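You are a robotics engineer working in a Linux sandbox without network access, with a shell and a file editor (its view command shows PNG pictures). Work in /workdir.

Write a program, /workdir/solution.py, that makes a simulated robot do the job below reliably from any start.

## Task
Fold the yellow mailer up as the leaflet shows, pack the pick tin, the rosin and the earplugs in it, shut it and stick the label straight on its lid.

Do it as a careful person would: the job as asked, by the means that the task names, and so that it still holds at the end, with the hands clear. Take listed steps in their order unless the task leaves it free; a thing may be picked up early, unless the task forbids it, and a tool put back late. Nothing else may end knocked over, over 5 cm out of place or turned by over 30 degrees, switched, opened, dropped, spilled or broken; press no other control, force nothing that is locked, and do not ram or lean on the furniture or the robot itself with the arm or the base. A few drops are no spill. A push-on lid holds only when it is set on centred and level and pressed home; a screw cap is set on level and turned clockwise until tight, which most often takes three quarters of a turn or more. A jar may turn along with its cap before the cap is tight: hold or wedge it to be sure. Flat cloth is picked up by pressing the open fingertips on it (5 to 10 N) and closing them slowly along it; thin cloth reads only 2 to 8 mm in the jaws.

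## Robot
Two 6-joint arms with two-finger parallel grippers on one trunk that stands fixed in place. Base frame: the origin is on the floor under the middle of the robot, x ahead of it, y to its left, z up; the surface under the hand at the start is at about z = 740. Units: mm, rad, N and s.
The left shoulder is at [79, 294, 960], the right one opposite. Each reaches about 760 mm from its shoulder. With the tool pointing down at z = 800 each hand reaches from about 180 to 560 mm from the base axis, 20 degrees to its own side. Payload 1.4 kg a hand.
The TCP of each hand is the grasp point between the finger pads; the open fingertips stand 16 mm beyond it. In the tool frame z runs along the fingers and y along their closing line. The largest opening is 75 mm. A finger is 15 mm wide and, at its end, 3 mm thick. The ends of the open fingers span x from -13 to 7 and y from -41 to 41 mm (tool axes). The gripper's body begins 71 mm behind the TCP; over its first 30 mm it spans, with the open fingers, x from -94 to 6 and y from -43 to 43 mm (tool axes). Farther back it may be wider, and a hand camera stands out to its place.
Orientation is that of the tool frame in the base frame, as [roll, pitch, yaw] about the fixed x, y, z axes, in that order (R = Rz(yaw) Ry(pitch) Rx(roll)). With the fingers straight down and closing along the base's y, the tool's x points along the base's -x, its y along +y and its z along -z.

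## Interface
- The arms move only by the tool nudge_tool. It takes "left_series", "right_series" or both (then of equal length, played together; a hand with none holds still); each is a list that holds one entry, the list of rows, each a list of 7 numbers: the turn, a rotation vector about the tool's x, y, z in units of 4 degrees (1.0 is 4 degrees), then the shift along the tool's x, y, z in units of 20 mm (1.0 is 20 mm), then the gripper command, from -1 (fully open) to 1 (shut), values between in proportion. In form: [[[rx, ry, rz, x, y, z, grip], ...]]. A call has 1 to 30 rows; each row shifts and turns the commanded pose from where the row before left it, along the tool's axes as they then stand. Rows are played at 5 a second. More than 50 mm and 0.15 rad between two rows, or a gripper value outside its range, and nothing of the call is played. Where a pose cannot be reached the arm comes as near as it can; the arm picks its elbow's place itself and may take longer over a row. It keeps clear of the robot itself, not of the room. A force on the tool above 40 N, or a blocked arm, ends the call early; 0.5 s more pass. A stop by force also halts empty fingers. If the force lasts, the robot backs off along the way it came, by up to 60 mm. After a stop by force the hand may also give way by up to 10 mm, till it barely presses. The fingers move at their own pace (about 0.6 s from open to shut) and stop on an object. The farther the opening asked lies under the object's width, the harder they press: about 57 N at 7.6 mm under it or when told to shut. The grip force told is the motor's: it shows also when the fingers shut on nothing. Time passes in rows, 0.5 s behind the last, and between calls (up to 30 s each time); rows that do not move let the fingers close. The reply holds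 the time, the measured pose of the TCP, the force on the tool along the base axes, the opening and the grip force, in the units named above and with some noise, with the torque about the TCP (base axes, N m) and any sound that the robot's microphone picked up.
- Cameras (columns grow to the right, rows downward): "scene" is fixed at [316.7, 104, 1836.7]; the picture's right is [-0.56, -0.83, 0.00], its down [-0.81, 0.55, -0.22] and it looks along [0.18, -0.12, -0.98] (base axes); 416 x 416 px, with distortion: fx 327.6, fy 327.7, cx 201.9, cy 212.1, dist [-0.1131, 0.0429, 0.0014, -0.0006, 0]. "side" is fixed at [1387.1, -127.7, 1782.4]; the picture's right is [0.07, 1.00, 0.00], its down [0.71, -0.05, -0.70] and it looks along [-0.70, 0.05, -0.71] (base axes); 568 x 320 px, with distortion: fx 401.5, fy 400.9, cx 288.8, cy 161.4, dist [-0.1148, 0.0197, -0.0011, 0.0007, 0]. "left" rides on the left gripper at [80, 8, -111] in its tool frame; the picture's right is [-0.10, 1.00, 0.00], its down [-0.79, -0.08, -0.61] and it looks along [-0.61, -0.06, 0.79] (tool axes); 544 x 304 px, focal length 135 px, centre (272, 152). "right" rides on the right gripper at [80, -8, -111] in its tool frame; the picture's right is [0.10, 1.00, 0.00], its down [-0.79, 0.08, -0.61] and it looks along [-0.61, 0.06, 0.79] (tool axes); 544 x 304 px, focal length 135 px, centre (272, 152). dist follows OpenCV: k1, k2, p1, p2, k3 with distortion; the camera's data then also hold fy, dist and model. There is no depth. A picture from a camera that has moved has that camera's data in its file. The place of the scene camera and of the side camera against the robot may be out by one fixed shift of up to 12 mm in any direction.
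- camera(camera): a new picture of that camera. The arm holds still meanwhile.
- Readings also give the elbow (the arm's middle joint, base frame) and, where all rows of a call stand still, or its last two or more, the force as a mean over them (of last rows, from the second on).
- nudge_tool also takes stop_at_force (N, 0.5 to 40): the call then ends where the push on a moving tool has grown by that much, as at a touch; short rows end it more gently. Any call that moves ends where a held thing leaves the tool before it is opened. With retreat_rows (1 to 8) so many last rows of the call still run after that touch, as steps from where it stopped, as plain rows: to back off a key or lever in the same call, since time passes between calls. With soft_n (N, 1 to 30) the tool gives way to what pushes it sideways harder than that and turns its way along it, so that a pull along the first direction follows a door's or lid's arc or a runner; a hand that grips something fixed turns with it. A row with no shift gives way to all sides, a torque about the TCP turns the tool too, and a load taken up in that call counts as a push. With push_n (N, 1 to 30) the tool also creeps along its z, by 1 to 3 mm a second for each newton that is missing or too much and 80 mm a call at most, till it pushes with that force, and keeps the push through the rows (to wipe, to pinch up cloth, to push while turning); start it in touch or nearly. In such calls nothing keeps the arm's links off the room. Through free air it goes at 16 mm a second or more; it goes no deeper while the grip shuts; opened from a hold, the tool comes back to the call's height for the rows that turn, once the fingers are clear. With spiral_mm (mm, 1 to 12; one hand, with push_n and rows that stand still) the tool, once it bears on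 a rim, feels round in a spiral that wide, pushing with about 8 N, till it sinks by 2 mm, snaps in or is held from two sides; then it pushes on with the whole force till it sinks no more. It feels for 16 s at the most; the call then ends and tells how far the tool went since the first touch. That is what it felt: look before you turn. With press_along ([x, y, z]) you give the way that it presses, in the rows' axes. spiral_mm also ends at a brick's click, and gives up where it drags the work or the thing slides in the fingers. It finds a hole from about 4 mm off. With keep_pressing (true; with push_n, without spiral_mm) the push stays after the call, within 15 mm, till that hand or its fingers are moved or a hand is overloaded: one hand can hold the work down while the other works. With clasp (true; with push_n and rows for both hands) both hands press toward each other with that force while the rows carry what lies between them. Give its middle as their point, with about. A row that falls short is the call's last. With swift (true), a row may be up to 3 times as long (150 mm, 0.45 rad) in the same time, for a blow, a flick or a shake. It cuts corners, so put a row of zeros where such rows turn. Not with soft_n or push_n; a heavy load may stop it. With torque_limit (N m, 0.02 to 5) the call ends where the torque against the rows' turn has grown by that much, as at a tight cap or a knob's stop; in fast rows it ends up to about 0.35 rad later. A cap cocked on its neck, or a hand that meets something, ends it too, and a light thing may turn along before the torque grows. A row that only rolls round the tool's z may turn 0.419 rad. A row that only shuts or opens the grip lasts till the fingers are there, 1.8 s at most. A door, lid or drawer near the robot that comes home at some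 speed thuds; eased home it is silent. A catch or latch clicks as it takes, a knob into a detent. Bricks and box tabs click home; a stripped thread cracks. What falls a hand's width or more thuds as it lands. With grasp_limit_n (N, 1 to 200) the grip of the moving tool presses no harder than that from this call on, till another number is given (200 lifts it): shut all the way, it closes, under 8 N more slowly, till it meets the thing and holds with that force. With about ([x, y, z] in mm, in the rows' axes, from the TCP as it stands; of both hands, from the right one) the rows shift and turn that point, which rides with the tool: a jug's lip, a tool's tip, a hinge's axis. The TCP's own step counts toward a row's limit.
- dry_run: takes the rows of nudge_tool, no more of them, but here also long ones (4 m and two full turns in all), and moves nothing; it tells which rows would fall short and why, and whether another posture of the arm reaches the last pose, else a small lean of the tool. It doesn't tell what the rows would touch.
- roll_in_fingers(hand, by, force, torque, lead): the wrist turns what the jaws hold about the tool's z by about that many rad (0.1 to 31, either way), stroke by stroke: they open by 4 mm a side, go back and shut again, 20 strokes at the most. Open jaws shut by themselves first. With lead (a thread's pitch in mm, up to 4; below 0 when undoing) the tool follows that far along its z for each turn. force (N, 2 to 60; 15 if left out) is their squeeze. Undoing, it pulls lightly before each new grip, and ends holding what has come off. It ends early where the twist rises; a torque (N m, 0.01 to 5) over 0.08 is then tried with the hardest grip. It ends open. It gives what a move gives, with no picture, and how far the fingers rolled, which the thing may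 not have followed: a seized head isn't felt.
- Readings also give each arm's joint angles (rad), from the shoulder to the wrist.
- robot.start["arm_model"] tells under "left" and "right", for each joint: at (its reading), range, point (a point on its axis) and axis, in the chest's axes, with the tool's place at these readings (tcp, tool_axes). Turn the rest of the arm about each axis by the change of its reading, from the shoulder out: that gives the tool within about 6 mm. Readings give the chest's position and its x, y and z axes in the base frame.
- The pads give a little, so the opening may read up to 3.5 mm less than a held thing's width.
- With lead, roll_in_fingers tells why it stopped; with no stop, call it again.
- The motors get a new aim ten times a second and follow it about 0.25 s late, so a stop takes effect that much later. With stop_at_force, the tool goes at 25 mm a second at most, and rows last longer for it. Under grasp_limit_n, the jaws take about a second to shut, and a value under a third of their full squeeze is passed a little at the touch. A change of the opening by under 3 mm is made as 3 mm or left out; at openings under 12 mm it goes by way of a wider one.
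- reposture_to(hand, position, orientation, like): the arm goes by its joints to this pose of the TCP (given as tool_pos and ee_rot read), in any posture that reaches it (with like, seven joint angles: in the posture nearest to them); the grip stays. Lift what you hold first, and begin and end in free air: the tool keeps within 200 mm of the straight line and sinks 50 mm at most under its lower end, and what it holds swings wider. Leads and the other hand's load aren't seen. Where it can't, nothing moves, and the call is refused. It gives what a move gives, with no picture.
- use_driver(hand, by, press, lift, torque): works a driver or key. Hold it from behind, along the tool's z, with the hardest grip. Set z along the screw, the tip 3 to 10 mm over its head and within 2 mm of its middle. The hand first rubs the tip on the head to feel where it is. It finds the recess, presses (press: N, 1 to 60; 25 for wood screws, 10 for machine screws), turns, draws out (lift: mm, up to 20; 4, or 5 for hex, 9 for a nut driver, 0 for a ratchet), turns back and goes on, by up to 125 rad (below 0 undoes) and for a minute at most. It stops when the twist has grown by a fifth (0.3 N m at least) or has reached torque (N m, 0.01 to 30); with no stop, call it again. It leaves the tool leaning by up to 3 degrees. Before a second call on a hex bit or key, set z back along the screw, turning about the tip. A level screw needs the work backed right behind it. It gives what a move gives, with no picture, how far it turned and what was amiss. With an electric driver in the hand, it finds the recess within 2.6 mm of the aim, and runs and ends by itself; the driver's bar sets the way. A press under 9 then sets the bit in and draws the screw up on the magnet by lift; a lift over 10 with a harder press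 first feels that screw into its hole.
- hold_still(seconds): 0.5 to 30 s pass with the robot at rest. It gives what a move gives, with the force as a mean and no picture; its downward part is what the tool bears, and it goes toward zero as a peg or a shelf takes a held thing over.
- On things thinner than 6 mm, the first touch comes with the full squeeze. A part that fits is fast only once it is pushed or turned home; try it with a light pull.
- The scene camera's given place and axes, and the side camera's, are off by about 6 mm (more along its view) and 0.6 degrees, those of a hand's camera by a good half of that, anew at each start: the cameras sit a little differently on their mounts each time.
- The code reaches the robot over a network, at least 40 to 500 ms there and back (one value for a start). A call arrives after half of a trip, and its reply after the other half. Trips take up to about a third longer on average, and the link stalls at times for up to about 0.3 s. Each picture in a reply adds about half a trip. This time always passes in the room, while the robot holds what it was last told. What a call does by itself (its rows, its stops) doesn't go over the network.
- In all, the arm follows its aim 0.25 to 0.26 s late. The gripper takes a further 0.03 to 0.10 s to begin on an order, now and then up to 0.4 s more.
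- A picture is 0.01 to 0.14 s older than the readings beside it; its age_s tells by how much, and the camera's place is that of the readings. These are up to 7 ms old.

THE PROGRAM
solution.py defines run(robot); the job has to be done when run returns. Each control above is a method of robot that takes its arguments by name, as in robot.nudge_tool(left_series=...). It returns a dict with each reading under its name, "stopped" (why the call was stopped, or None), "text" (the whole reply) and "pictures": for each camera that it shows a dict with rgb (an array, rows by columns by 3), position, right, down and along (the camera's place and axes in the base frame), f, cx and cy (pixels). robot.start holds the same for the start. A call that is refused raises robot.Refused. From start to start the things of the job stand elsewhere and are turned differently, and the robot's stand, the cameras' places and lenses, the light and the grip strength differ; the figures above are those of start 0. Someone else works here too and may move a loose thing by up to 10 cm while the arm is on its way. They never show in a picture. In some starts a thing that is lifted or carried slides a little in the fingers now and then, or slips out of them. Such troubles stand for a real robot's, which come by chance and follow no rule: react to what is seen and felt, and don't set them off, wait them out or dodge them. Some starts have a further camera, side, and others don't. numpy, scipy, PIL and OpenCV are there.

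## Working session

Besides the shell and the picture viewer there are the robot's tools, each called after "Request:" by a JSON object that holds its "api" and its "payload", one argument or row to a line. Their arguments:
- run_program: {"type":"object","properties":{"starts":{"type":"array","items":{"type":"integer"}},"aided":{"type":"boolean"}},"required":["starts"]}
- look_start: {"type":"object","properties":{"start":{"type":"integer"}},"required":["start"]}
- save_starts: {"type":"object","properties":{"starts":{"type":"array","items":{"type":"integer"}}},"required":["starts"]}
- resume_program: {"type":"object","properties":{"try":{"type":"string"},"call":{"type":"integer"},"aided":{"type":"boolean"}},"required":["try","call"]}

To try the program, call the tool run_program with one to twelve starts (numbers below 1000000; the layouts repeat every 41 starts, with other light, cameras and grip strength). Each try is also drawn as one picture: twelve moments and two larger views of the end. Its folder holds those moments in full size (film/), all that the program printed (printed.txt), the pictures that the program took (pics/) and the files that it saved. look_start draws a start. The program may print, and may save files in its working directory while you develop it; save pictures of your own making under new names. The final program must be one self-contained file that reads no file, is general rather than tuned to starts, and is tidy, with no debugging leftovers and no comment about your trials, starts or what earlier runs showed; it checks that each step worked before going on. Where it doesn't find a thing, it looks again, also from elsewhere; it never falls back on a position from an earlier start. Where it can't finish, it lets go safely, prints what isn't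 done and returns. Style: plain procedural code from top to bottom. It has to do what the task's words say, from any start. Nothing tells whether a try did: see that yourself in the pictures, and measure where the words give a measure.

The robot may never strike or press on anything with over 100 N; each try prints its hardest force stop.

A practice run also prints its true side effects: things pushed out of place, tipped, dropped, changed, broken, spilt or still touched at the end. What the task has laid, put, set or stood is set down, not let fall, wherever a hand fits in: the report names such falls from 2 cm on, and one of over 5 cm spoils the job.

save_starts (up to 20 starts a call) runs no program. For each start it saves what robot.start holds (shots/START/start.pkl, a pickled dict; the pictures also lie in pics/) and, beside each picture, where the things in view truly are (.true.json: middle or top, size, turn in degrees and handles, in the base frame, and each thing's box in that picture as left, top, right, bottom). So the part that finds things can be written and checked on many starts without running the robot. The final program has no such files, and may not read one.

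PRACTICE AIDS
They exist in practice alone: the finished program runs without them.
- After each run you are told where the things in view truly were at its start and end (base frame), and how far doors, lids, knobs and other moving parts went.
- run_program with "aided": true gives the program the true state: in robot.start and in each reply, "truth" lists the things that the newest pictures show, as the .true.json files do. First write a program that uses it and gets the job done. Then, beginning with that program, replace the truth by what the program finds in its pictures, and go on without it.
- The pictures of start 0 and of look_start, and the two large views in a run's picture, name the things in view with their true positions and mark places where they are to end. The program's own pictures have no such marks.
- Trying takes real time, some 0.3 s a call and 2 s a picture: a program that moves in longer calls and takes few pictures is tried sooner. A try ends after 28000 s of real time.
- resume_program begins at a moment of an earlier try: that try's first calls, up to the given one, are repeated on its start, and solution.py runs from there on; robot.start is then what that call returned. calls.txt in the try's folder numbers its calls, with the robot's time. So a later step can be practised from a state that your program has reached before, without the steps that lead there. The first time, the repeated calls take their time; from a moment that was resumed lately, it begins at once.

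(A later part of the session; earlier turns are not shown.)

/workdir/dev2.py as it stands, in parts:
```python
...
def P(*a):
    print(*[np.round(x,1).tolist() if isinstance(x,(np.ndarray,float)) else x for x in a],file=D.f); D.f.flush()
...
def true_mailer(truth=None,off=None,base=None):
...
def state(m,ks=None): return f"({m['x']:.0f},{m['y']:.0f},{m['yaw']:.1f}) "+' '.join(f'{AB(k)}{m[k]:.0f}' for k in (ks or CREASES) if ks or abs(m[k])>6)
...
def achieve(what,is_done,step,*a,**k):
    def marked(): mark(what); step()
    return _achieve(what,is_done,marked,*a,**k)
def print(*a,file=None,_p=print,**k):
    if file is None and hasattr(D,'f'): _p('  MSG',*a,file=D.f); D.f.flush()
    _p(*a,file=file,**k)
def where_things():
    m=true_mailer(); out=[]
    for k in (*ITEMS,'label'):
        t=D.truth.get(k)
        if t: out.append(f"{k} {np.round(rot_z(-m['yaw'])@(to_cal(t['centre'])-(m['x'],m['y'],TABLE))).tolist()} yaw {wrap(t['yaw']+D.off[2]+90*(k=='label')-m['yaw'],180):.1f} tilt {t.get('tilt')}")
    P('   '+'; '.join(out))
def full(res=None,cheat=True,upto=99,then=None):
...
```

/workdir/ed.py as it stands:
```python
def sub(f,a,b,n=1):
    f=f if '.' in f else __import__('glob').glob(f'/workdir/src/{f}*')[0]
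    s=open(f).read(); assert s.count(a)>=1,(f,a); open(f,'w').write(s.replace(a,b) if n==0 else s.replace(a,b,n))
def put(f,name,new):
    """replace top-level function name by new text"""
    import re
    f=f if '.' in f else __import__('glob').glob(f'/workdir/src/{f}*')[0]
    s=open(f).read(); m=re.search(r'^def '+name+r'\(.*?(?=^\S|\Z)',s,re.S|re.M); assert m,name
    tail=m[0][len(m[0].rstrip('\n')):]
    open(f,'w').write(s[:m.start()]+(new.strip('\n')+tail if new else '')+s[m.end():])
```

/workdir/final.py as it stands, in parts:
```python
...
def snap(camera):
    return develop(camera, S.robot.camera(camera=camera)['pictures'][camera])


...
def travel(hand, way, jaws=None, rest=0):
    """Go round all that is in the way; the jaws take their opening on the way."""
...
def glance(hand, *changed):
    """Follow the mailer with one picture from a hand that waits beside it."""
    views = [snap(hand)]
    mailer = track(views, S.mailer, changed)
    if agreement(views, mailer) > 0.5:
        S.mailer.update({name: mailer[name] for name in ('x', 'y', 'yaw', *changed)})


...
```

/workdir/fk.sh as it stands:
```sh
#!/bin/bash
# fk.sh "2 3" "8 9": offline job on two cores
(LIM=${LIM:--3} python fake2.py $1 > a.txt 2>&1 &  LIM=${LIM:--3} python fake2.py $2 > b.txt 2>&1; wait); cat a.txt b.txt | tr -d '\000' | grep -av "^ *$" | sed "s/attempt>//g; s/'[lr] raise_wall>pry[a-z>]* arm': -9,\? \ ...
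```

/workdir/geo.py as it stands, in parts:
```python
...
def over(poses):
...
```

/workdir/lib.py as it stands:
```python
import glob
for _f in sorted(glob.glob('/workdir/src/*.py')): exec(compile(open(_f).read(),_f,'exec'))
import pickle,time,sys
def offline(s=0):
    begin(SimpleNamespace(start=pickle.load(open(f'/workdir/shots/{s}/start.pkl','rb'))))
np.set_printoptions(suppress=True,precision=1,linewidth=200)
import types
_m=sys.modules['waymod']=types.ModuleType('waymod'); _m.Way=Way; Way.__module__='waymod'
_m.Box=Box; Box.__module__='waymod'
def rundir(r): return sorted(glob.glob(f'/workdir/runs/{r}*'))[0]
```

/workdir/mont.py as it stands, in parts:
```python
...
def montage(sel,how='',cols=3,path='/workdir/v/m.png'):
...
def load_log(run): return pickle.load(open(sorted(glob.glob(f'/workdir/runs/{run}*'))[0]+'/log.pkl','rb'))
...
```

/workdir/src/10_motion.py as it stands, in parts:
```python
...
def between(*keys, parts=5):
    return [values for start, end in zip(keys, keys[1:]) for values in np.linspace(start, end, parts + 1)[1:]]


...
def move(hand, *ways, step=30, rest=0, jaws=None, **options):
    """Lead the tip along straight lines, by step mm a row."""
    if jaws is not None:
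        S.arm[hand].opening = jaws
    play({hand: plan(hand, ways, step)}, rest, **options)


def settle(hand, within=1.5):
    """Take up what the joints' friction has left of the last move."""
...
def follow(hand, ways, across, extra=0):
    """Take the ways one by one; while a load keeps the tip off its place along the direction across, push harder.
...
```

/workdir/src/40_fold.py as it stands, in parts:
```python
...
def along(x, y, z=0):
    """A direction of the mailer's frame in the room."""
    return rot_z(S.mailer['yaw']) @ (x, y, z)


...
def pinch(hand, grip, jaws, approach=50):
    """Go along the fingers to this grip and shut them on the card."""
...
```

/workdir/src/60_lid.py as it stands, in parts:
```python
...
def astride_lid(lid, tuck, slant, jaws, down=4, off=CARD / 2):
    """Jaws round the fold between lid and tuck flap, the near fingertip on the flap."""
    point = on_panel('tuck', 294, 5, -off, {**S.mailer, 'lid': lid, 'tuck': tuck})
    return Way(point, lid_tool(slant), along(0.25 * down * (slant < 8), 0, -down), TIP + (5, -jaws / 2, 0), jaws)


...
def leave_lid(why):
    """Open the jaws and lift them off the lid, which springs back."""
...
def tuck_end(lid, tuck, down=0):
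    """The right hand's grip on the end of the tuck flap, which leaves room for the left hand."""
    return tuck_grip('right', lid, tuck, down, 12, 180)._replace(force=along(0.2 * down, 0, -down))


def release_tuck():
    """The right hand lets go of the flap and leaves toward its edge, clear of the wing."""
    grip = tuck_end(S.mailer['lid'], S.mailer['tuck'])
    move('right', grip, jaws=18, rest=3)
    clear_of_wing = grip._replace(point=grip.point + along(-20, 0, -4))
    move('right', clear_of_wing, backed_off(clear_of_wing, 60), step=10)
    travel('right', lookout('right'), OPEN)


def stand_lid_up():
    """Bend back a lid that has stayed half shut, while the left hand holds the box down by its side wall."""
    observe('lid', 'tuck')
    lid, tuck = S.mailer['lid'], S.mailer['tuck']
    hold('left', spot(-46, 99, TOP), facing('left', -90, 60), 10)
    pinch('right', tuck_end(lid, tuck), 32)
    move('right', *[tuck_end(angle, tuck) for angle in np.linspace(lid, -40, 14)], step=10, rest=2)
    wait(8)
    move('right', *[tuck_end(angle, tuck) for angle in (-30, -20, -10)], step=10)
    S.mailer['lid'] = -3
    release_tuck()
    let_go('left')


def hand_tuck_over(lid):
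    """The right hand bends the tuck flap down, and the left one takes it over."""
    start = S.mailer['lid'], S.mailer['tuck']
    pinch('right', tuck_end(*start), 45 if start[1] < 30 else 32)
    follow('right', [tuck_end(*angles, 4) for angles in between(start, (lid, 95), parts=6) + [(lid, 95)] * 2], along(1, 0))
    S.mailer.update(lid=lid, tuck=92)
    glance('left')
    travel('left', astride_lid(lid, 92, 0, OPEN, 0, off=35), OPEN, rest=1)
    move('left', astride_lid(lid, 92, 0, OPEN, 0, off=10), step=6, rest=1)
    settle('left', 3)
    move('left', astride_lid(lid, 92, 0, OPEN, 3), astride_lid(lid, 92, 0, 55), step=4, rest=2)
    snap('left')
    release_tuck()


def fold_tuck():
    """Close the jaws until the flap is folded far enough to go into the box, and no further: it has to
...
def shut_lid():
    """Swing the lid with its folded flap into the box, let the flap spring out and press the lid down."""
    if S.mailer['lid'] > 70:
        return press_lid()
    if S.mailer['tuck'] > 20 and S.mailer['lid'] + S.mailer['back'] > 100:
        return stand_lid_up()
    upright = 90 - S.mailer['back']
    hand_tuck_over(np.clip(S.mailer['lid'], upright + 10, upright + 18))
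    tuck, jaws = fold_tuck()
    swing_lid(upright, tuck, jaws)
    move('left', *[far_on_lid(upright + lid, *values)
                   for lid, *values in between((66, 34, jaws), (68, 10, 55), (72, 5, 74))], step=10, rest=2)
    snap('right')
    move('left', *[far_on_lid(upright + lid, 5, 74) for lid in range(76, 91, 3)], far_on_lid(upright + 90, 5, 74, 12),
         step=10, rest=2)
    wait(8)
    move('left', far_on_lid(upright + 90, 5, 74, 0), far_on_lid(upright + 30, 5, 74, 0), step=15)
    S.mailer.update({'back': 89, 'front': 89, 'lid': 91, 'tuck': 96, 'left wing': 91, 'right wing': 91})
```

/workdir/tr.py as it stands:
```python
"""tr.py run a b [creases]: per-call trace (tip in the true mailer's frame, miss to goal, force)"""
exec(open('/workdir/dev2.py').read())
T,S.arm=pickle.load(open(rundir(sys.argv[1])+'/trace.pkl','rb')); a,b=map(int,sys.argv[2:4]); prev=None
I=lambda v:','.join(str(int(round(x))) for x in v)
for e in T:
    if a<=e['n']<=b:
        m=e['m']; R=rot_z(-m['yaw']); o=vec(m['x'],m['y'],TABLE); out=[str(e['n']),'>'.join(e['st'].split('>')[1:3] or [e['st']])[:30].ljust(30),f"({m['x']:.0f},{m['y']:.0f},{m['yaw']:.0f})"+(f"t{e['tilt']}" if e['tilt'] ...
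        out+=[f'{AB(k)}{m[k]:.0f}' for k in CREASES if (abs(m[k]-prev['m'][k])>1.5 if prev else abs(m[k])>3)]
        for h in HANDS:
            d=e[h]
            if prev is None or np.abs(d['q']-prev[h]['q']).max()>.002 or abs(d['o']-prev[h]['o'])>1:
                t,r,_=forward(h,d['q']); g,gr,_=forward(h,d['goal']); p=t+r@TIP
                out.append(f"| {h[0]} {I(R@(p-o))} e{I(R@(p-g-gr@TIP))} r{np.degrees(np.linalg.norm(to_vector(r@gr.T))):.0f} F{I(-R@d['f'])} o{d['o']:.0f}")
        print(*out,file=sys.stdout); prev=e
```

```bash
cd /workdir; cat > e.py <<'E'
exec(open('ed.py').read())
put('60','hand_tuck_over','''
def hand_tuck_over(lid):
    """The right hand bends the tuck flap down as far as its wrist goes, and the left one takes it over."""
    start, end = (S.mailer['lid'], S.mailer['tuck']), (lid, min(95, 113 - lid))
    pinch('right', tuck_end(*start), 45 if start[1] < 30 else 32)
    follow('right', [tuck_end(*angles, 4) for angles in between(start, end, parts=6) + [end] * 2], along(1, 0))
    tuck = end[1] - 3
    S.mailer.update(lid=lid, tuck=tuck)
    glance('left')
    travel('left', astride_lid(lid, tuck, 0, OPEN, 0, off=35), OPEN, rest=1)
    move('left', astride_lid(lid, tuck, 0, OPEN, 0, off=10), step=6, rest=1)
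    settle('left', 3)
    move('left', astride_lid(lid, tuck, 0, OPEN, 3), astride_lid(lid, tuck, 0, 55), step=4, rest=2)
    snap('left')
    release_tuck()
''')
sub('60',"""    hand_tuck_over(np.clip(S.mailer['lid'], upright + 10, upright + 18))
""","""    softened = S.mailer['tuck'] > 20    # a crease that has been bent before holds the lid up less
    hand_tuck_over(upright + (23 if softened else np.clip(S.mailer['lid'] - upright, 10, 18)))
""")
sub('60',"np.linspace(lid, -40, 14)","np.linspace(lid, -30, 12)")
sub('60',"for angle in (-30, -20, -10)]","for angle in (-20, -10, 0)]")
sub('60',"S.mailer['lid'] = -3\n","S.mailer['lid'] = 5\n")
E
python e.py; cat > solution.py <<'E'
exec(open('/workdir/dev2.py').read())
def then():
    achieve('shutting the lid', lambda: S.mailer['lid'] > 81, shut_lid, 'lid', tries=1); where_things()
run=full(cheat=False,res=[('108_start148',721)],then=then)
E
```

```text
(no output)
```

Request:
{"api": "resume_program", "payload": {
  "try": "108_start148",
  "call": 721,
  "aided": true
}}

```text
start 148: the program ran to its end; ended at 1489 s after 40 calls; force stops 0; side effects: none; picture: runs/109_start148/film.png
truly, at the start (base frame, mm): yellow mailer middle [334.0, 12.0, 741.0], turned -72.0 degrees; pick tin middle [254.0, 331.0, 748.0], turned -79.0 degrees; yellow mailer inside top [337.0, 14.0, 743.0], turned -72.0 degrees; rosin middle [505.0, 393.0, 748.0], turned 156.0 degrees; earplugs middle [370.0, 334.0, 748.0], turned -104.0 degrees; label middle [342.0, -406.0, 815.0], turned -87.0 degrees; yellow mailer front wall middle [243.0, -18.0, 741.0], turned to 0.0 degrees (shut 90.0, open 0.0); yellow mailer right front ear middle [284.0, -138.0, 741.0], turned to -0.0 degrees (shut 90.0,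 open 0.0); yellow mailer right outer wall middle [378.0, -121.0, 741.0], turned to -0.0 degrees (shut 90.0, open 0.0); yellow mailer right wall top middle [391.0, -159.0, 741.0], turned to 0.0 degrees (shut 90.0, open 0.0); yellow mailer left front ear middle [204.0, 102.0, 741.0], turned to -0.0 degrees (shut 90.0, open 0.0); yellow mailer back wall middle [425.0, 43.0, 741.0], turned to -0.0 degrees (shut 90.0, open 0.0); yellow mailer right back ear middle [463.0, -78.0, 741.0], turned to 0.0 degrees (shut 90.0, open 0.0); yellow mailer left inner wall middle [264.0, 222.0, 741.0], turned to 0.0 degrees (shut 90.0, open 0.0); yellow mailer left outer wall middle [289.0, 146.0, 741.0], turned to -0.0 degrees (shut 90.0, open 0.0); yellow mailer right inner wall middle [403.0, -197.0, 741.0], turned to 0.0 degrees (shut 90.0, open 0.0)
truly, at the end (base frame, mm): yellow mailer middle [432.0, 18.0, 741.0], turned -90.0 degrees; pick tin middle [439.0, -10.0, 751.0], turned 1.0 degrees; yellow mailer inside top [436.0, 18.0, 743.0], turned -90.0 degrees; rosin middle [440.0, 58.0, 751.0], turned 178.0 degrees; earplugs middle [435.0, -5.0, 768.0], turned -177.0 degrees; label middle [342.0, -406.0, 815.0], turned -87.0 degrees; yellow mailer right lid wing middle [453.0, -72.0, 867.0], turned to 94.2 degrees (shut 90.0, open 0.0); yellow mailer left lid wing middle [452.0, 109.0, 867.0], turned to 92.1 degrees (shut 90.0, open 0.0); yellow mailer right wall top middle [432.0, -82.0, 816.0], turned to 83.7 degrees (shut 90.0, open 0.0); yellow mailer left wall top middle [432.0, 118.0, 816.0], turned to 85.8 degrees (shut 90.0, open 0.0); yellow mailer right outer wall middle [432.0, -85.0, 779.0], turned to 89.7 degrees (shut 90.0, open 0.0); yellow mailer left outer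 wall middle [432.0, 122.0, 779.0], turned to 89.6 degrees (shut 90.0, open 0.0); yellow mailer right inner wall middle [432.0, -78.0, 780.0], turned to 95.7 degrees (shut 90.0, open 0.0); yellow mailer left inner wall middle [432.0, 114.0, 780.0], turned to 93.7 degrees (shut 90.0, open 0.0); yellow mailer tuck flap middle [437.0, 18.0, 937.0], turned to 66.2 degrees (shut 90.0, open 0.0); yellow mailer lid middle [480.0, 18.0, 872.0], turned to 8.8 degrees (shut 90.0, open 0.0)
truly, parts that move: yellow mailer front wall turns from 90 (shut) to 0 (open) degrees: 0 at the start, 0 to 89.5 on the way, 89.5 at the end; yellow mailer right front ear turns from 90 (shut) to 0 (open) degrees: -0 at the start, -0 to -0 on the way, -0 at the end; yellow mailer right outer wall turns from 90 (shut) to 0 (open) degrees: -0 at the start, -0 to 89.7 on the way, 89.7 at the end; yellow mailer right wall top turns from 90 (shut) to 0 (open) degrees: 0 at the start, 0 to 83.8 on the way, 83.7 at the end; yellow mailer left front ear turns from 90 (shut) to 0 (open) degrees: -0 at the start, -0 to -0 on the way, -0 at the end; yellow mailer back wall turns from 90 (shut) to 0 (open) degrees: -0 at the start, -0 to 91 on the way, 91 at the end; yellow mailer right back ear turns from 90 (shut) to 0 (open) degrees: 0 at the start, 0 to 0 on the way, 0 at the end; yellow mailer left inner wall turns from 90 (shut) to 0 (open) degrees: 0 at the start, 0 to 93.7 on the way, 93.7 at the end
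shutting the lid: the box slides away
```

```bash
cd /workdir; python tr.py 109_start148 720 756 | cut -c1-150 | grep -v "observe\|lambda"; python - <<'E'
import sys; sys.argv=['x']
exec(open('/workdir/mont.py').read())
L=load_log('109_start148'); print([(e['n'],e['cam'],e['by']) for e in L])
montage([e for e in L if e['cam'] in HANDS][:6],'t')
E
```

```text
722 shut_lid:156>hand_tuck_over:98 (392,9,-0) front90 back89 lid5 tuck66 LFE90 LBE90 LW92 LO90 LR86 LI94 RFE90 RBE90 RW94 RO90 RR84 RI96 | l 8,214,162
723 shut_lid:156>hand_tuck_over:98 (392,9,-0) | l 9,214,162 e1,0,2 r0 F1,0,2 o75 | r 3,-101,204 e-1,0,-2 r0 F1,1,-1 o32
724 shut_lid:156>hand_tuck_over:98 (392,9,-0) | r 4,-101,209 e0,0,3 r1 F-1,0,1 o32
725 shut_lid:156>hand_tuck_over:98 (392,9,-0) | r 4,-101,206 e0,0,0 r0 F-1,0,2 o32
726 shut_lid:156>hand_tuck_over:98 (392,9,1) RW97 | r 10,-65,204 e0,0,0 r0 F1,1,-2 o32
727 shut_lid:156>hand_tuck_over:98 (392,9,1) tuck70 RW94 | r 11,-64,204 e0,1,0 r1 F2,1,-1 o2
728 shut_lid:156>hand_tuck_over:99 (392,9,-0) lid9 tuck72 | r 3,-64,197 e-1,1,-1 r0 F0,-1,-5 o2
729 shut_lid:156>hand_tuck_over:99 (392,9,1) lid12 tuck77 | l 13,214,163 e2,0,3 r1 F0,0,1 o75 | r -4,-64,190 e1,0,-1 r1 F1,0,-5 o2
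730 shut_lid:156>hand_tuck_over:99 (394,8,1)t1 lid17 | r -14,-62,186 e-1,1,2 r1 F-1,1,-2 o2
731 shut_lid:156>hand_tuck_over:99 (396,7,3)t2z4 lid24 | r -27,-59,180 e-4,2,3 r1 F0,-1,-1 o2
732 shut_lid:156>hand_tuck_over:99 (399,5,4)t4z7 lid31 | r -38,-55,174 e-6,3,4 r2 F1,-1,-2 o2
733 shut_lid:156>hand_tuck_over:99 (402,4,5)t5z9 lid37 | l 19,219,163 e2,0,3 r1 F1,0,1 o75 | r -46,-53,166 e-6,3,5 r2 F0,-1,-2 o2
734 shut_lid:156>hand_tuck_over:99 (402,4,5)t5z9 | l 19,218,163 e2,-1,3 r1 F1,-1,0 o75
735 shut_lid:156>hand_tuck_over:99 (402,4,5)t5z9
737 shut_lid:156>hand_tuck_over:10 (402,4,5)t5z10 | l -3,2,202 e0,1,1 r0 F2,-1,0 o75 | r -46,-53,166 e-6,3,4 r2 F2,-1,-3 o2
738 shut_lid:156>hand_tuck_over:10 (402,4,5)t5z10 | l 5,3,175 e-1,1,-2 r0 F0,0,0 o75
739 shut_lid:156>hand_tuck_over:10 (402,4,5)t5z10 | l 6,0,177 e0,-1,0 r0 F1,0,1 o75
740 shut_lid:156>hand_tuck_over:10 (419,-1,2)t6z11 lid41 tuck75 | l -20,11,165 e-3,5,-4 r1 F-1,1,-3 o55 | r -53,-50,163 e1,2,2 r2 F1,-1,-1 o2
742 shut_lid:156>hand_tuck_over:10 (420,7,-1) lid32 tuck80 | l -18,4,164 e1,6,-5 r2 F-1,0,-2 o55 | r -42,-68,163 e-2,1,-1 r0 F2,0,-1 o18
743 shut_lid:156>hand_tuck_over:10 (420,7,-1) | r -70,-129,154 e-4,1,-1 r0 F0,0,0 o18
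744 shut_lid:156>hand_tuck_over:10 (420,7,-1) | l -18,4,163 e1,7,-6 r2 F-2,0,-2 o55 | r -12,-219,156 e-1,0,-4 r0 F1,1,-1 o75
745 shut_lid:157>fold_tuck:116     (420,7,-1) lid36 tuck87 | l -17,6,151 e0,9,-14 r3 F-1,0,-3 o55 | r -13,-220,155 e-3,-1,-5 r1 F0,1,0 o75
746 shut_lid:157>fold_tuck:116     (420,7,-1) lid38 tuck90 | l -17,6,147 e-2,8,-14 r3 F1,0,-2 o55
747 shut_lid:157>fold_tuck:116     (421,7,-1) tuck100 | l -15,7,142 e1,9,-15 r2 F2,0,-3 o50
749 shut_lid:157>fold_tuck:116     (432,8,-3) tuck103 | l -12,6,144 e-3,6,-11 r2 F3,-1,-2 o46
751 shut_lid:157>fold_tuck:123     (432,8,-3) lid35 tuck95 | l -12,6,142 e0,0,-2 r0 F3,0,-1 o75
752 shut_lid:157>fold_tuck:123     (426,8,-2) lid9 tuck66 | l -7,7,242 e-1,0,0 r0 F2,0,1 o75 | r -16,-221,155 e-3,-1,-5 r1 F1,0,0 o75
753 withdraw:73                    (426,8,-2) | l -6,7,243 e0,0,1 r0 F1,0,1 o75
754 withdraw:73                    (426,8,-2)
[(736, 'left', 'glance'), (741, 'left', 'hand_tuck_over'), (748, 'right', 'glance'), (750, 'right', 'glance'), (757, 'left', 'observe'), (758, 'right', 'observe'), (759, 'scene', 'observe')]
```

View /workdir/v/m.png

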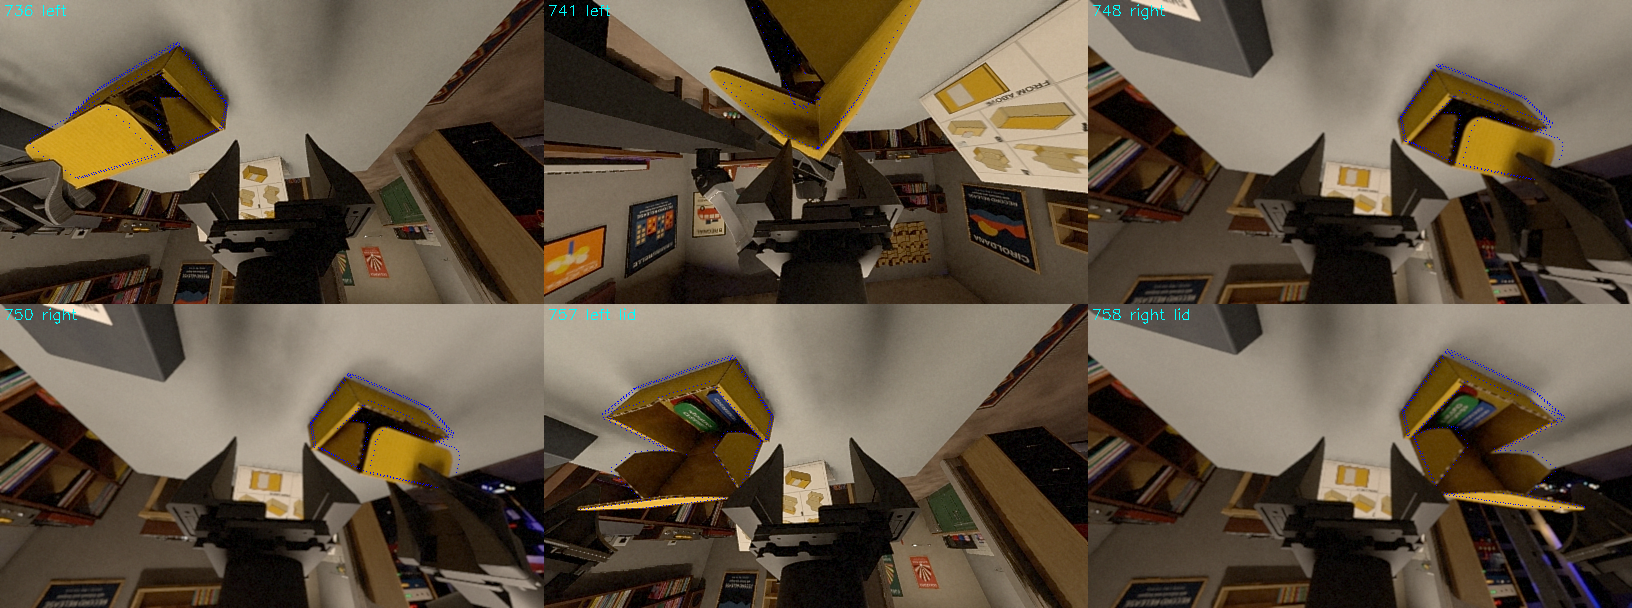

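```bash
cd /workdir; cat > e.py <<'E'
exec(open('ed.py').read())
put('60','hand_tuck_over','''
def hand_tuck_over(lid):
    """The right hand bends the tuck flap down, and the left one takes it over.
    A lid that has been bent before falls forward more, so it is held further back."""
    start = S.mailer['lid'], S.mailer['tuck']
    end = (lid, 95) if start[1] < 20 else (lid - 9, 102)
    pinch('right', tuck_end(*start), 45 if start[1] < 20 else 32)
    follow('right', [tuck_end(*angles, 4) for angles in between(start, end, parts=6) + [end] * 2], along(1, 0))
    S.mailer.update(lid=lid, tuck=92)
    glance('left')
    travel('left', astride_lid(lid, 92, 0, OPEN, 0, off=35), OPEN, rest=1)
    move('left', astride_lid(lid, 92, 0, OPEN, 0, off=10), step=6, rest=1)
    settle('left', 3)
    move('left', astride_lid(lid, 92, 0, OPEN, 3), astride_lid(lid, 92, 0, 55), step=4, rest=2)
    snap('left')
    release_tuck()
''')
sub('60',"""    softened = S.mailer['tuck'] > 20    # a crease that has been bent before holds the lid up less
    hand_tuck_over(upright + (23 if softened else np.clip(S.mailer['lid'] - upright, 10, 18)))
""","""    hand_tuck_over(np.clip(S.mailer['lid'], upright + 10, upright + 18))
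""")
E
python e.py
```

```text
(no output)
```

Request:
{"api": "resume_program", "payload": {
  "try": "108_start148",
  "call": 721,
  "aided": true
}}

```text
start 148: the program ran to its end; ended at 1485 s after 39 calls; force stops 0; side effects: none; picture: runs/110_start148/film.png
truly, at the start (base frame, mm): yellow mailer middle [334.0, 12.0, 741.0], turned -72.0 degrees; pick tin middle [254.0, 331.0, 748.0], turned -79.0 degrees; yellow mailer inside top [337.0, 14.0, 743.0], turned -72.0 degrees; rosin middle [505.0, 393.0, 748.0], turned 156.0 degrees; earplugs middle [370.0, 334.0, 748.0], turned -104.0 degrees; label middle [342.0, -406.0, 815.0], turned -87.0 degrees; yellow mailer front wall middle [243.0, -18.0, 741.0], turned to 0.0 degrees (shut 90.0, open 0.0); yellow mailer right front ear middle [284.0, -138.0, 741.0], turned to -0.0 degrees (shut 90.0, open 0.0); yellow mailer right outer wall middle [378.0, -121.0, 741.0], turned to -0.0 degrees (shut 90.0, open 0.0); yellow mailer right wall top middle [391.0, -159.0, 741.0], turned to 0.0 degrees (shut 90.0, open 0.0); yellow mailer left front ear middle [204.0, 102.0, 741.0], turned to -0.0 degrees (shut 90.0, open 0.0); yellow mailer back wall middle [425.0, 43.0, 741.0], turned to -0.0 degrees (shut 90.0, open 0.0); yellow mailer right back ear middle [463.0, -78.0, 741.0], turned to 0.0 degrees (shut 90.0, open 0.0); yellow mailer left inner wall middle [264.0, 222.0, 741.0], turned to 0.0 degrees (shut 90.0, open 0.0); yellow mailer left outer wall middle [289.0, 146.0, 741.0], turned to -0.0 degrees (shut 90.0, open 0.0); yellow mailer right inner wall middle [403.0, -197.0, 741.0], turned to 0.0 degrees (shut 90.0, open 0.0)
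truly, at the end (base frame, mm): yellow mailer middle [441.0, 25.0, 741.0], turned -89.0 degrees; pick tin middle [445.0, -4.0, 751.0], turned 1.0 degrees; yellow mailer inside top [445.0, 25.0, 743.0], turned -89.0 degrees; rosin middle [447.0, 61.0, 751.0], turned 180.0 degrees; earplugs middle [441.0, 3.0, 768.0], turned -179.0 degrees; label middle [342.0, -406.0, 815.0], turned -87.0 degrees; yellow mailer right lid wing middle [469.0, -65.0, 870.0], turned to 94.2 degrees (shut 90.0, open 0.0); yellow mailer left lid wing middle [465.0, 116.0, 870.0], turned to 92.2 degrees (shut 90.0, open 0.0); yellow mailer right wall top middle [443.0, -75.0, 816.0], turned to 83.7 degrees (shut 90.0, open 0.0); yellow mailer left wall top middle [439.0, 125.0, 816.0], turned to 85.8 degrees (shut 90.0, open 0.0); yellow mailer right outer wall middle [443.0, -79.0, 779.0], turned to 89.7 degrees (shut 90.0, open 0.0); yellow mailer left outer wall middle [439.0, 128.0, 779.0], turned to 89.6 degrees (shut 90.0, open 0.0); yellow mailer right inner wall middle [443.0, -72.0, 780.0], turned to 95.7 degrees (shut 90.0, open 0.0); yellow mailer left inner wall middle [439.0, 121.0, 780.0], turned to 93.6 degrees (shut 90.0, open 0.0); yellow mailer tuck flap middle [457.0, 25.0, 940.0], turned to 66.2 degrees (shut 90.0, open 0.0); yellow mailer lid middle [494.0, 26.0, 873.0], turned to 5.4 degrees (shut 90.0, open 0.0)
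truly, parts that move: yellow mailer front wall turns from 90 (shut) to 0 (open) degrees: 0 at the start, 0 to 89.5 on the way, 89.5 at the end; yellow mailer right front ear turns from 90 (shut) to 0 (open) degrees: -0 at the start, -0 to -0 on the way, -0 at the end; yellow mailer right outer wall turns from 90 (shut) to 0 (open) degrees: -0 at the start, -0 to 89.7 on the way, 89.7 at the end; yellow mailer right wall top turns from 90 (shut) to 0 (open) degrees: 0 at the start, 0 to 83.7 on the way, 83.7 at the end; yellow mailer left front ear turns from 90 (shut) to 0 (open) degrees: -0 at the start, -0 to -0 on the way, -0 at the end; yellow mailer back wall turns from 90 (shut) to 0 (open) degrees: -0 at the start, -0 to 90 on the way, 90 at the end; yellow mailer right back ear turns from 90 (shut) to 0 (open) degrees: 0 at the start, 0 to 0 on the way, 0 at the end; yellow mailer left inner wall turns from 90 (shut) to 0 (open) degrees: 0 at the start, 0 to 93.6 on the way, 93.6 at the end
shutting the lid: the box slides away
```

```bash
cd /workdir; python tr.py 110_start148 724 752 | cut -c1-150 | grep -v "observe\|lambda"
```

```text
724 shut_lid:156>hand_tuck_over:10 (392,9,1) front90 back89 lid5 tuck66 LFE90 LBE90 LW92 LO90 LR86 LI94 RFE90 RBE90 RW99 RO90 RR84 RI96 | l 13,214,162
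725 shut_lid:156>hand_tuck_over:10 (392,9,1) tuck70 RW94 | r 9,-63,204 e-1,1,0 r0 F2,1,-1 o2
726 shut_lid:156>hand_tuck_over:10 (393,9,1) tuck76 | r 9,-63,199 e0,1,-1 r1 F1,1,-5 o2
727 shut_lid:156>hand_tuck_over:10 (393,9,1) tuck82 | r 9,-63,196 e0,1,0 r2 F2,2,-5 o2
728 shut_lid:156>hand_tuck_over:10 (393,9,1) tuck86 | r 11,-63,193 e1,2,1 r1 F2,1,-5 o2
729 shut_lid:156>hand_tuck_over:10 (393,9,1) tuck91 | l 12,214,163 e2,0,3 r1 F0,0,1 o75 | r 11,-63,189 e1,2,1 r0 F2,2,-5 o2
730 shut_lid:156>hand_tuck_over:10 (394,9,2) lid5 tuck94 | r 8,-63,186 e-1,2,2 r1 F1,1,-5 o2
731 shut_lid:156>hand_tuck_over:10 (397,8,3)t1z2 lid8 tuck97 | r 3,-61,183 e-3,3,3 r2 F2,0,-4 o2
732 shut_lid:156>hand_tuck_over:10 (397,8,3)t1z2 | r 3,-61,183 e-3,2,3 r1 F3,1,-6 o2
733 shut_lid:156>hand_tuck_over:10 (397,8,3)t1z2 | r 4,-62,183 e-2,1,3 r2 F2,1,-5 o2
735 shut_lid:156>hand_tuck_over:10 (397,8,3)t1z2 | l 24,2,215 e-1,2,-2 r0 F3,-2,1 o75
736 shut_lid:156>hand_tuck_over:10 (397,8,3)t1z2 | l 29,2,190 e-1,1,-3 r0 F0,0,0 o75
737 shut_lid:156>hand_tuck_over:10 (397,8,3)t1z2 | l 23,1,185 e1,0,0 r0 F-1,0,-4 o55 | r 5,-62,182 e-1,1,2 r2 F2,1,-4 o2
739 shut_lid:156>hand_tuck_over:10 (399,9,3)t3z4 lid20 tuck91 RW96 | l 22,2,183 e2,2,-1 r1 F-1,0,-3 o55 | r -11,-62,183 e-2,2,3 r2 F0,1,-2 o18
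740 shut_lid:156>hand_tuck_over:10 (399,9,3) RW94 | l 21,1,183 e1,2,-2 r0 F-1,-1,-3 o55 | r -42,-122,173 e-1,1,0 r1 F-3,0,1 o18
741 shut_lid:156>hand_tuck_over:10 (399,9,3) | l 21,2,182 e1,2,-2 r0 F1,0,-3 o55 | r -10,-217,160 e0,0,0 r0 F-1,-1,2 o75
742 shut_lid:157>fold_tuck:117     (399,9,3) tuck96 | l 19,4,176 e-1,4,-6 r1 F1,0,-4 o55 | r -10,-216,160 e0,1,0 r0 F1,0,1 o75
743 shut_lid:157>fold_tuck:117     (399,9,3) lid24 tuck107 | l 19,5,167 e-3,5,-11 r2 F2,0,-4 o55
744 shut_lid:157>fold_tuck:117     (402,10,3) lid26 tuck112 | l 15,4,162 e-3,5,-11 r2 F1,1,-5 o50
746 shut_lid:157>fold_tuck:117     (416,12,1) lid30 tuck107 | l 5,6,159 e-2,4,-12 r2 F2,1,-3 o47
748 shut_lid:157>fold_tuck:117     (435,15,-1) | l 4,5,158 e2,5,-10 r2 F3,0,-2 o47
750 shut_lid:157>fold_tuck:124     (435,15,-1) lid28 tuck100 | l 5,6,155 e1,2,-3 r0 F3,0,-2 o75 | r -30,-222,161 e0,1,1 r0 F0,0,1 o75
751 shut_lid:157>fold_tuck:124     (435,15,-1) lid5 tuck66 | l 3,7,256 e-2,0,0 r0 F5,0,2 o75
752 withdraw:73                    (435,15,-1) | l 4,7,256 e1,1,1 r0 F3,-1,1 o75
```

```bash
cd /workdir; cat > e.py <<'E'
exec(open('ed.py').read())
sub('60',"def release_tuck():","def release_tuck(lid, tuck):")
sub('60',"    grip = tuck_end(S.mailer['lid'], S.mailer['tuck'])\n    move('right', grip, jaws=18","    grip = tuck_end(lid, tuck)\n    move('right', grip, jaws=18")
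sub('60',"    S.mailer['lid'] = 5\n    release_tuck()","    S.mailer['lid'] = 5\n    release_tuck(5, tuck)")
sub('60',"    snap('left')\n    release_tuck()","    snap('left')\n    release_tuck(end[0], end[1] - 3)")
E
python e.py
```

```text
(no output)
```

Request:
{"api": "resume_program", "payload": {
  "try": "108_start148",
  "call": 721,
  "aided": true
}}

```text
start 148: the program ran to its end; ended at 1498 s after 43 calls; force stops 0; side effects: none; picture: runs/111_start148/film.png
truly, at the start (base frame, mm): yellow mailer middle [334.0, 12.0, 741.0], turned -72.0 degrees; pick tin middle [254.0, 331.0, 748.0], turned -79.0 degrees; yellow mailer inside top [337.0, 14.0, 743.0], turned -72.0 degrees; rosin middle [505.0, 393.0, 748.0], turned 156.0 degrees; earplugs middle [370.0, 334.0, 748.0], turned -104.0 degrees; label middle [342.0, -406.0, 815.0], turned -87.0 degrees; yellow mailer front wall middle [243.0, -18.0, 741.0], turned to 0.0 degrees (shut 90.0, open 0.0); yellow mailer right front ear middle [284.0, -138.0, 741.0], turned to -0.0 degrees (shut 90.0, open 0.0); yellow mailer right outer wall middle [378.0, -121.0, 741.0], turned to -0.0 degrees (shut 90.0, open 0.0); yellow mailer right wall top middle [391.0, -159.0, 741.0], turned to 0.0 degrees (shut 90.0, open 0.0); yellow mailer left front ear middle [204.0, 102.0, 741.0], turned to -0.0 degrees (shut 90.0, open 0.0); yellow mailer back wall middle [425.0, 43.0, 741.0], turned to -0.0 degrees (shut 90.0, open 0.0); yellow mailer right back ear middle [463.0, -78.0, 741.0], turned to 0.0 degrees (shut 90.0, open 0.0); yellow mailer left inner wall middle [264.0, 222.0, 741.0], turned to 0.0 degrees (shut 90.0, open 0.0); yellow mailer left outer wall middle [289.0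, 146.0, 741.0], turned to -0.0 degrees (shut 90.0, open 0.0); yellow mailer right inner wall middle [403.0, -197.0, 741.0], turned to 0.0 degrees (shut 90.0, open 0.0)
truly, at the end (base frame, mm): yellow mailer middle [425.0, 14.0, 741.0], turned -80.0 degrees; rosin middle [427.0, 52.0, 751.0], turned -171.0 degrees; earplugs middle [431.0, -6.0, 768.0], turned -172.0 degrees; label middle [342.0, -406.0, 815.0], turned -87.0 degrees; yellow mailer right wall top middle [442.0, -85.0, 816.0], turned to 83.6 degrees (shut 90.0, open 0.0); yellow mailer left wall top middle [408.0, 113.0, 816.0], turned to 85.7 degrees (shut 90.0, open 0.0); yellow mailer right outer wall middle [443.0, -88.0, 779.0], turned to 89.7 degrees (shut 90.0, open 0.0); yellow mailer right inner wall middle [442.0, -81.0, 780.0], turned to 95.8 degrees (shut 90.0, open 0.0); yellow mailer right lid wing middle [442.0, -74.0, 786.0], turned to 94.2 degrees (shut 90.0, open 0.0); yellow mailer left outer wall middle [408.0, 116.0, 779.0], turned to 89.6 degrees (shut 90.0, open 0.0); yellow mailer left lid wing middle [411.0, 104.0, 786.0], turned to 92.1 degrees (shut 90.0, open 0.0); yellow mailer left inner wall middle [409.0, 109.0, 780.0], turned to 93.7 degrees (shut 90.0, open 0.0); yellow mailer lid middle [426.0, 14.0, 813.0], turned to 91.4 degrees (shut 90.0, open 0.0); yellow mailer front wall middle [367.0, 4.0, 778.0], turned to 89.4 degrees (shut 90.0, open 0.0); yellow mailer tuck flap middle [370.0, 5.0, 777.0], turned to 88.3 degrees (shut 90.0, open 0.0); label feeder middle [380.0, -404.0, 777.0], turned -87.0 degrees
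truly, parts that move: yellow mailer front wall turns from 90 (shut) to 0 (open) degrees: 0 at the start, 0 to 89.6 on the way, 89.4 at the end; yellow mailer right front ear turns from 90 (shut) to 0 (open) degrees: -0 at the start, -0 to -0 on the way, -0 at the end; yellow mailer right outer wall turns from 90 (shut) to 0 (open) degrees: -0 at the start, -0 to 89.7 on the way, 89.7 at the end; yellow mailer right wall top turns from 90 (shut) to 0 (open) degrees: 0 at the start, 0 to 83.7 on the way, 83.6 at the end; yellow mailer left front ear turns from 90 (shut) to 0 (open) degrees: -0 at the start, -0 to -0 on the way, -0 at the end; yellow mailer back wall turns from 90 (shut) to 0 (open) degrees: -0 at the start, -0 to 91 on the way, 90.9 at the end; yellow mailer right back ear turns from 90 (shut) to 0 (open) degrees: 0 at the start, 0 to 0 on the way, 0 at the end; yellow mailer left inner wall turns from 90 (shut) to 0 (open) degrees: 0 at the start, 0 to 93.7 on the way, 93.7 at the end
```

```bash
cd /workdir; python tr.py 111_start148 732 764 | cut -c1-150 | grep -v "observe\|lambda"
```

```text
732 shut_lid:156>hand_tuck_over:10 (395,8,2) front90 back89 lid6 tuck93 LFE90 LBE90 LW92 LO90 LR86 LI94 RFE90 RBE90 RW94 RO90 RR84 RI96 | l 14,215,163
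733 shut_lid:156>hand_tuck_over:10 (396,8,2)t1z2 tuck97 | r 6,-62,183 e-2,1,3 r1 F1,1,-5 o2
734 shut_lid:156>hand_tuck_over:10 (396,8,2)t1z2 | l 13,215,163 e2,0,3 r1 F-1,0,2 o75 | r 6,-62,184 e-2,1,4 r1 F1,1,-6 o2
735 shut_lid:156>hand_tuck_over:10 (396,8,3)t1z2 | r 5,-63,183 e-2,1,3 r1 F1,0,-5 o2
737 shut_lid:156>hand_tuck_over:10 (397,8,3)t1z2 | l 23,3,217 e-1,2,-1 r0 F3,-1,1 o75
738 shut_lid:156>hand_tuck_over:10 (397,8,3)t1z2 | l 29,2,191 e0,1,-2 r0 F-1,0,0 o75
739 shut_lid:156>hand_tuck_over:10 (397,8,2)t1z2 | l 21,3,184 e0,2,0 r0 F-2,1,-4 o55 | r 6,-63,182 e-1,1,2 r2 F1,1,-4 o2
741 shut_lid:156>hand_tuck_over:10 (407,10,7) lid15 tuck91 RW96 | l 14,3,183 e3,4,-2 r1 F-1,1,-3 o55 | r -7,-62,186 e-2,1,4 r2 F3,1,-3 o18
742 shut_lid:156>hand_tuck_over:10 (407,10,7) lid17 RW94 | l 13,4,181 e2,5,-3 r1 F-1,1,-2 o55 | r -42,-119,177 e0,0,0 r1 F-1,-1,0 o18
743 shut_lid:156>hand_tuck_over:10 (407,10,7) | l 12,5,180 e1,6,-5 r1 F-1,1,-2 o55 | r -34,-215,160 e0,0,0 r0 F-2,0,1 o75
744 shut_lid:157>fold_tuck:117     (407,10,7) tuck95 | l 12,6,176 e0,7,-6 r2 F0,1,-3 o55 | r -34,-215,161 e-1,0,1 r0 F0,1,1 o75
745 shut_lid:157>fold_tuck:117     (407,10,7) lid22 tuck106 | l 11,7,164 e-2,8,-14 r2 F1,0,-3 o55
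746 shut_lid:157>fold_tuck:117     (409,10,7) tuck110 | l 9,8,159 e-1,9,-14 r3 F0,0,-4 o50 | r -36,-214,161 e0,0,1 r0 F0,0,1 o75
748 shut_lid:157>fold_tuck:117     (410,10,7) tuck120 | l 14,9,155 e-6,8,-16 r3 F0,2,-3 o47 | r -36,-214,162 e0,0,2 r0 F-1,0,1 o75
750 shut_lid:158>swing_lid:130     (412,9,7) lid66 tuck109 | l -34,8,100 e-4,5,-6 r2 F0,-1,-4 o48
751 shut_lid:158>swing_lid:134     (412,9,7) lid71 | l -36,8,91 e-5,4,-7 r1 F0,0,-4 o47 | r -38,-213,162 e1,0,2 r0 F0,0,2 o75
752 shut_lid:158>swing_lid:134     (416,7,7) | l -37,7,93 e-2,1,0 r0 F1,-1,-6 o47
753 shut_lid:158>swing_lid:134     (416,7,7)
755 shut_lid:159                   (419,4,8) lid75 tuck101 | l -44,10,95 e4,3,-4 r1 F1,-1,-2 o75
757 shut_lid:162                   (419,4,8) lid91 tuck88 | l -54,7,73 e-3,0,-4 r0 F0,0,-13 o74
758 shut_lid:164                   (419,4,8) | l -53,6,74 e-2,0,-3 r0 F0,0,-13 o74 | r -47,-207,164 e1,0,4 r1 F0,0,1 o75
759 shut_lid:165                   (419,4,8) | l -14,6,137 e1,1,0 r0 F0,0,2 o74
```

```bash
cd /workdir; cat > e.py <<'E'
exec(open('ed.py').read())
sub('60',"""    end = (lid, 95) if start[1] < 20 else (lid - 9, 102)
""","""    end = (lid, 95) if start[1] < 20 else (lid - 12, 102)
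""")
sub('60',"""    hand_tuck_over(np.clip(S.mailer['lid'], upright + 10, upright + 18))
""","""    hand_tuck_over(np.clip(S.mailer['lid'], upright + (10 if S.mailer['tuck'] < 20 else 14), upright + 18))
""")
E
python e.py; cat > solution.py <<'E'
exec(open('/workdir/dev2.py').read())
TEST=SimpleNamespace(first=True,dx=0)
_glance=glance
def glance(hand,*ch):
    _glance(hand,*ch)
    if TEST.first:
        TEST.dx=(-5,0,6)[int(S.robot.start['left_tool_pos'][0]*10)%3]; S.mailer['x']+=TEST.dx
    m=true_mailer(); P('   glance',hand,TEST.first and TEST.dx,state(S.mailer,['lid']),'true',state(m,['lid','tuck']))
_swing=swing_lid
def swing_lid(*a):
    first,TEST.first=TEST.first,False
    _swing(*a)
    if first: leave_lid('test')
run=full(cheat=False)
E
(./fk.sh "3" "33" > v/fk.txt 2>&1 &)
```

```text
(no output)
```

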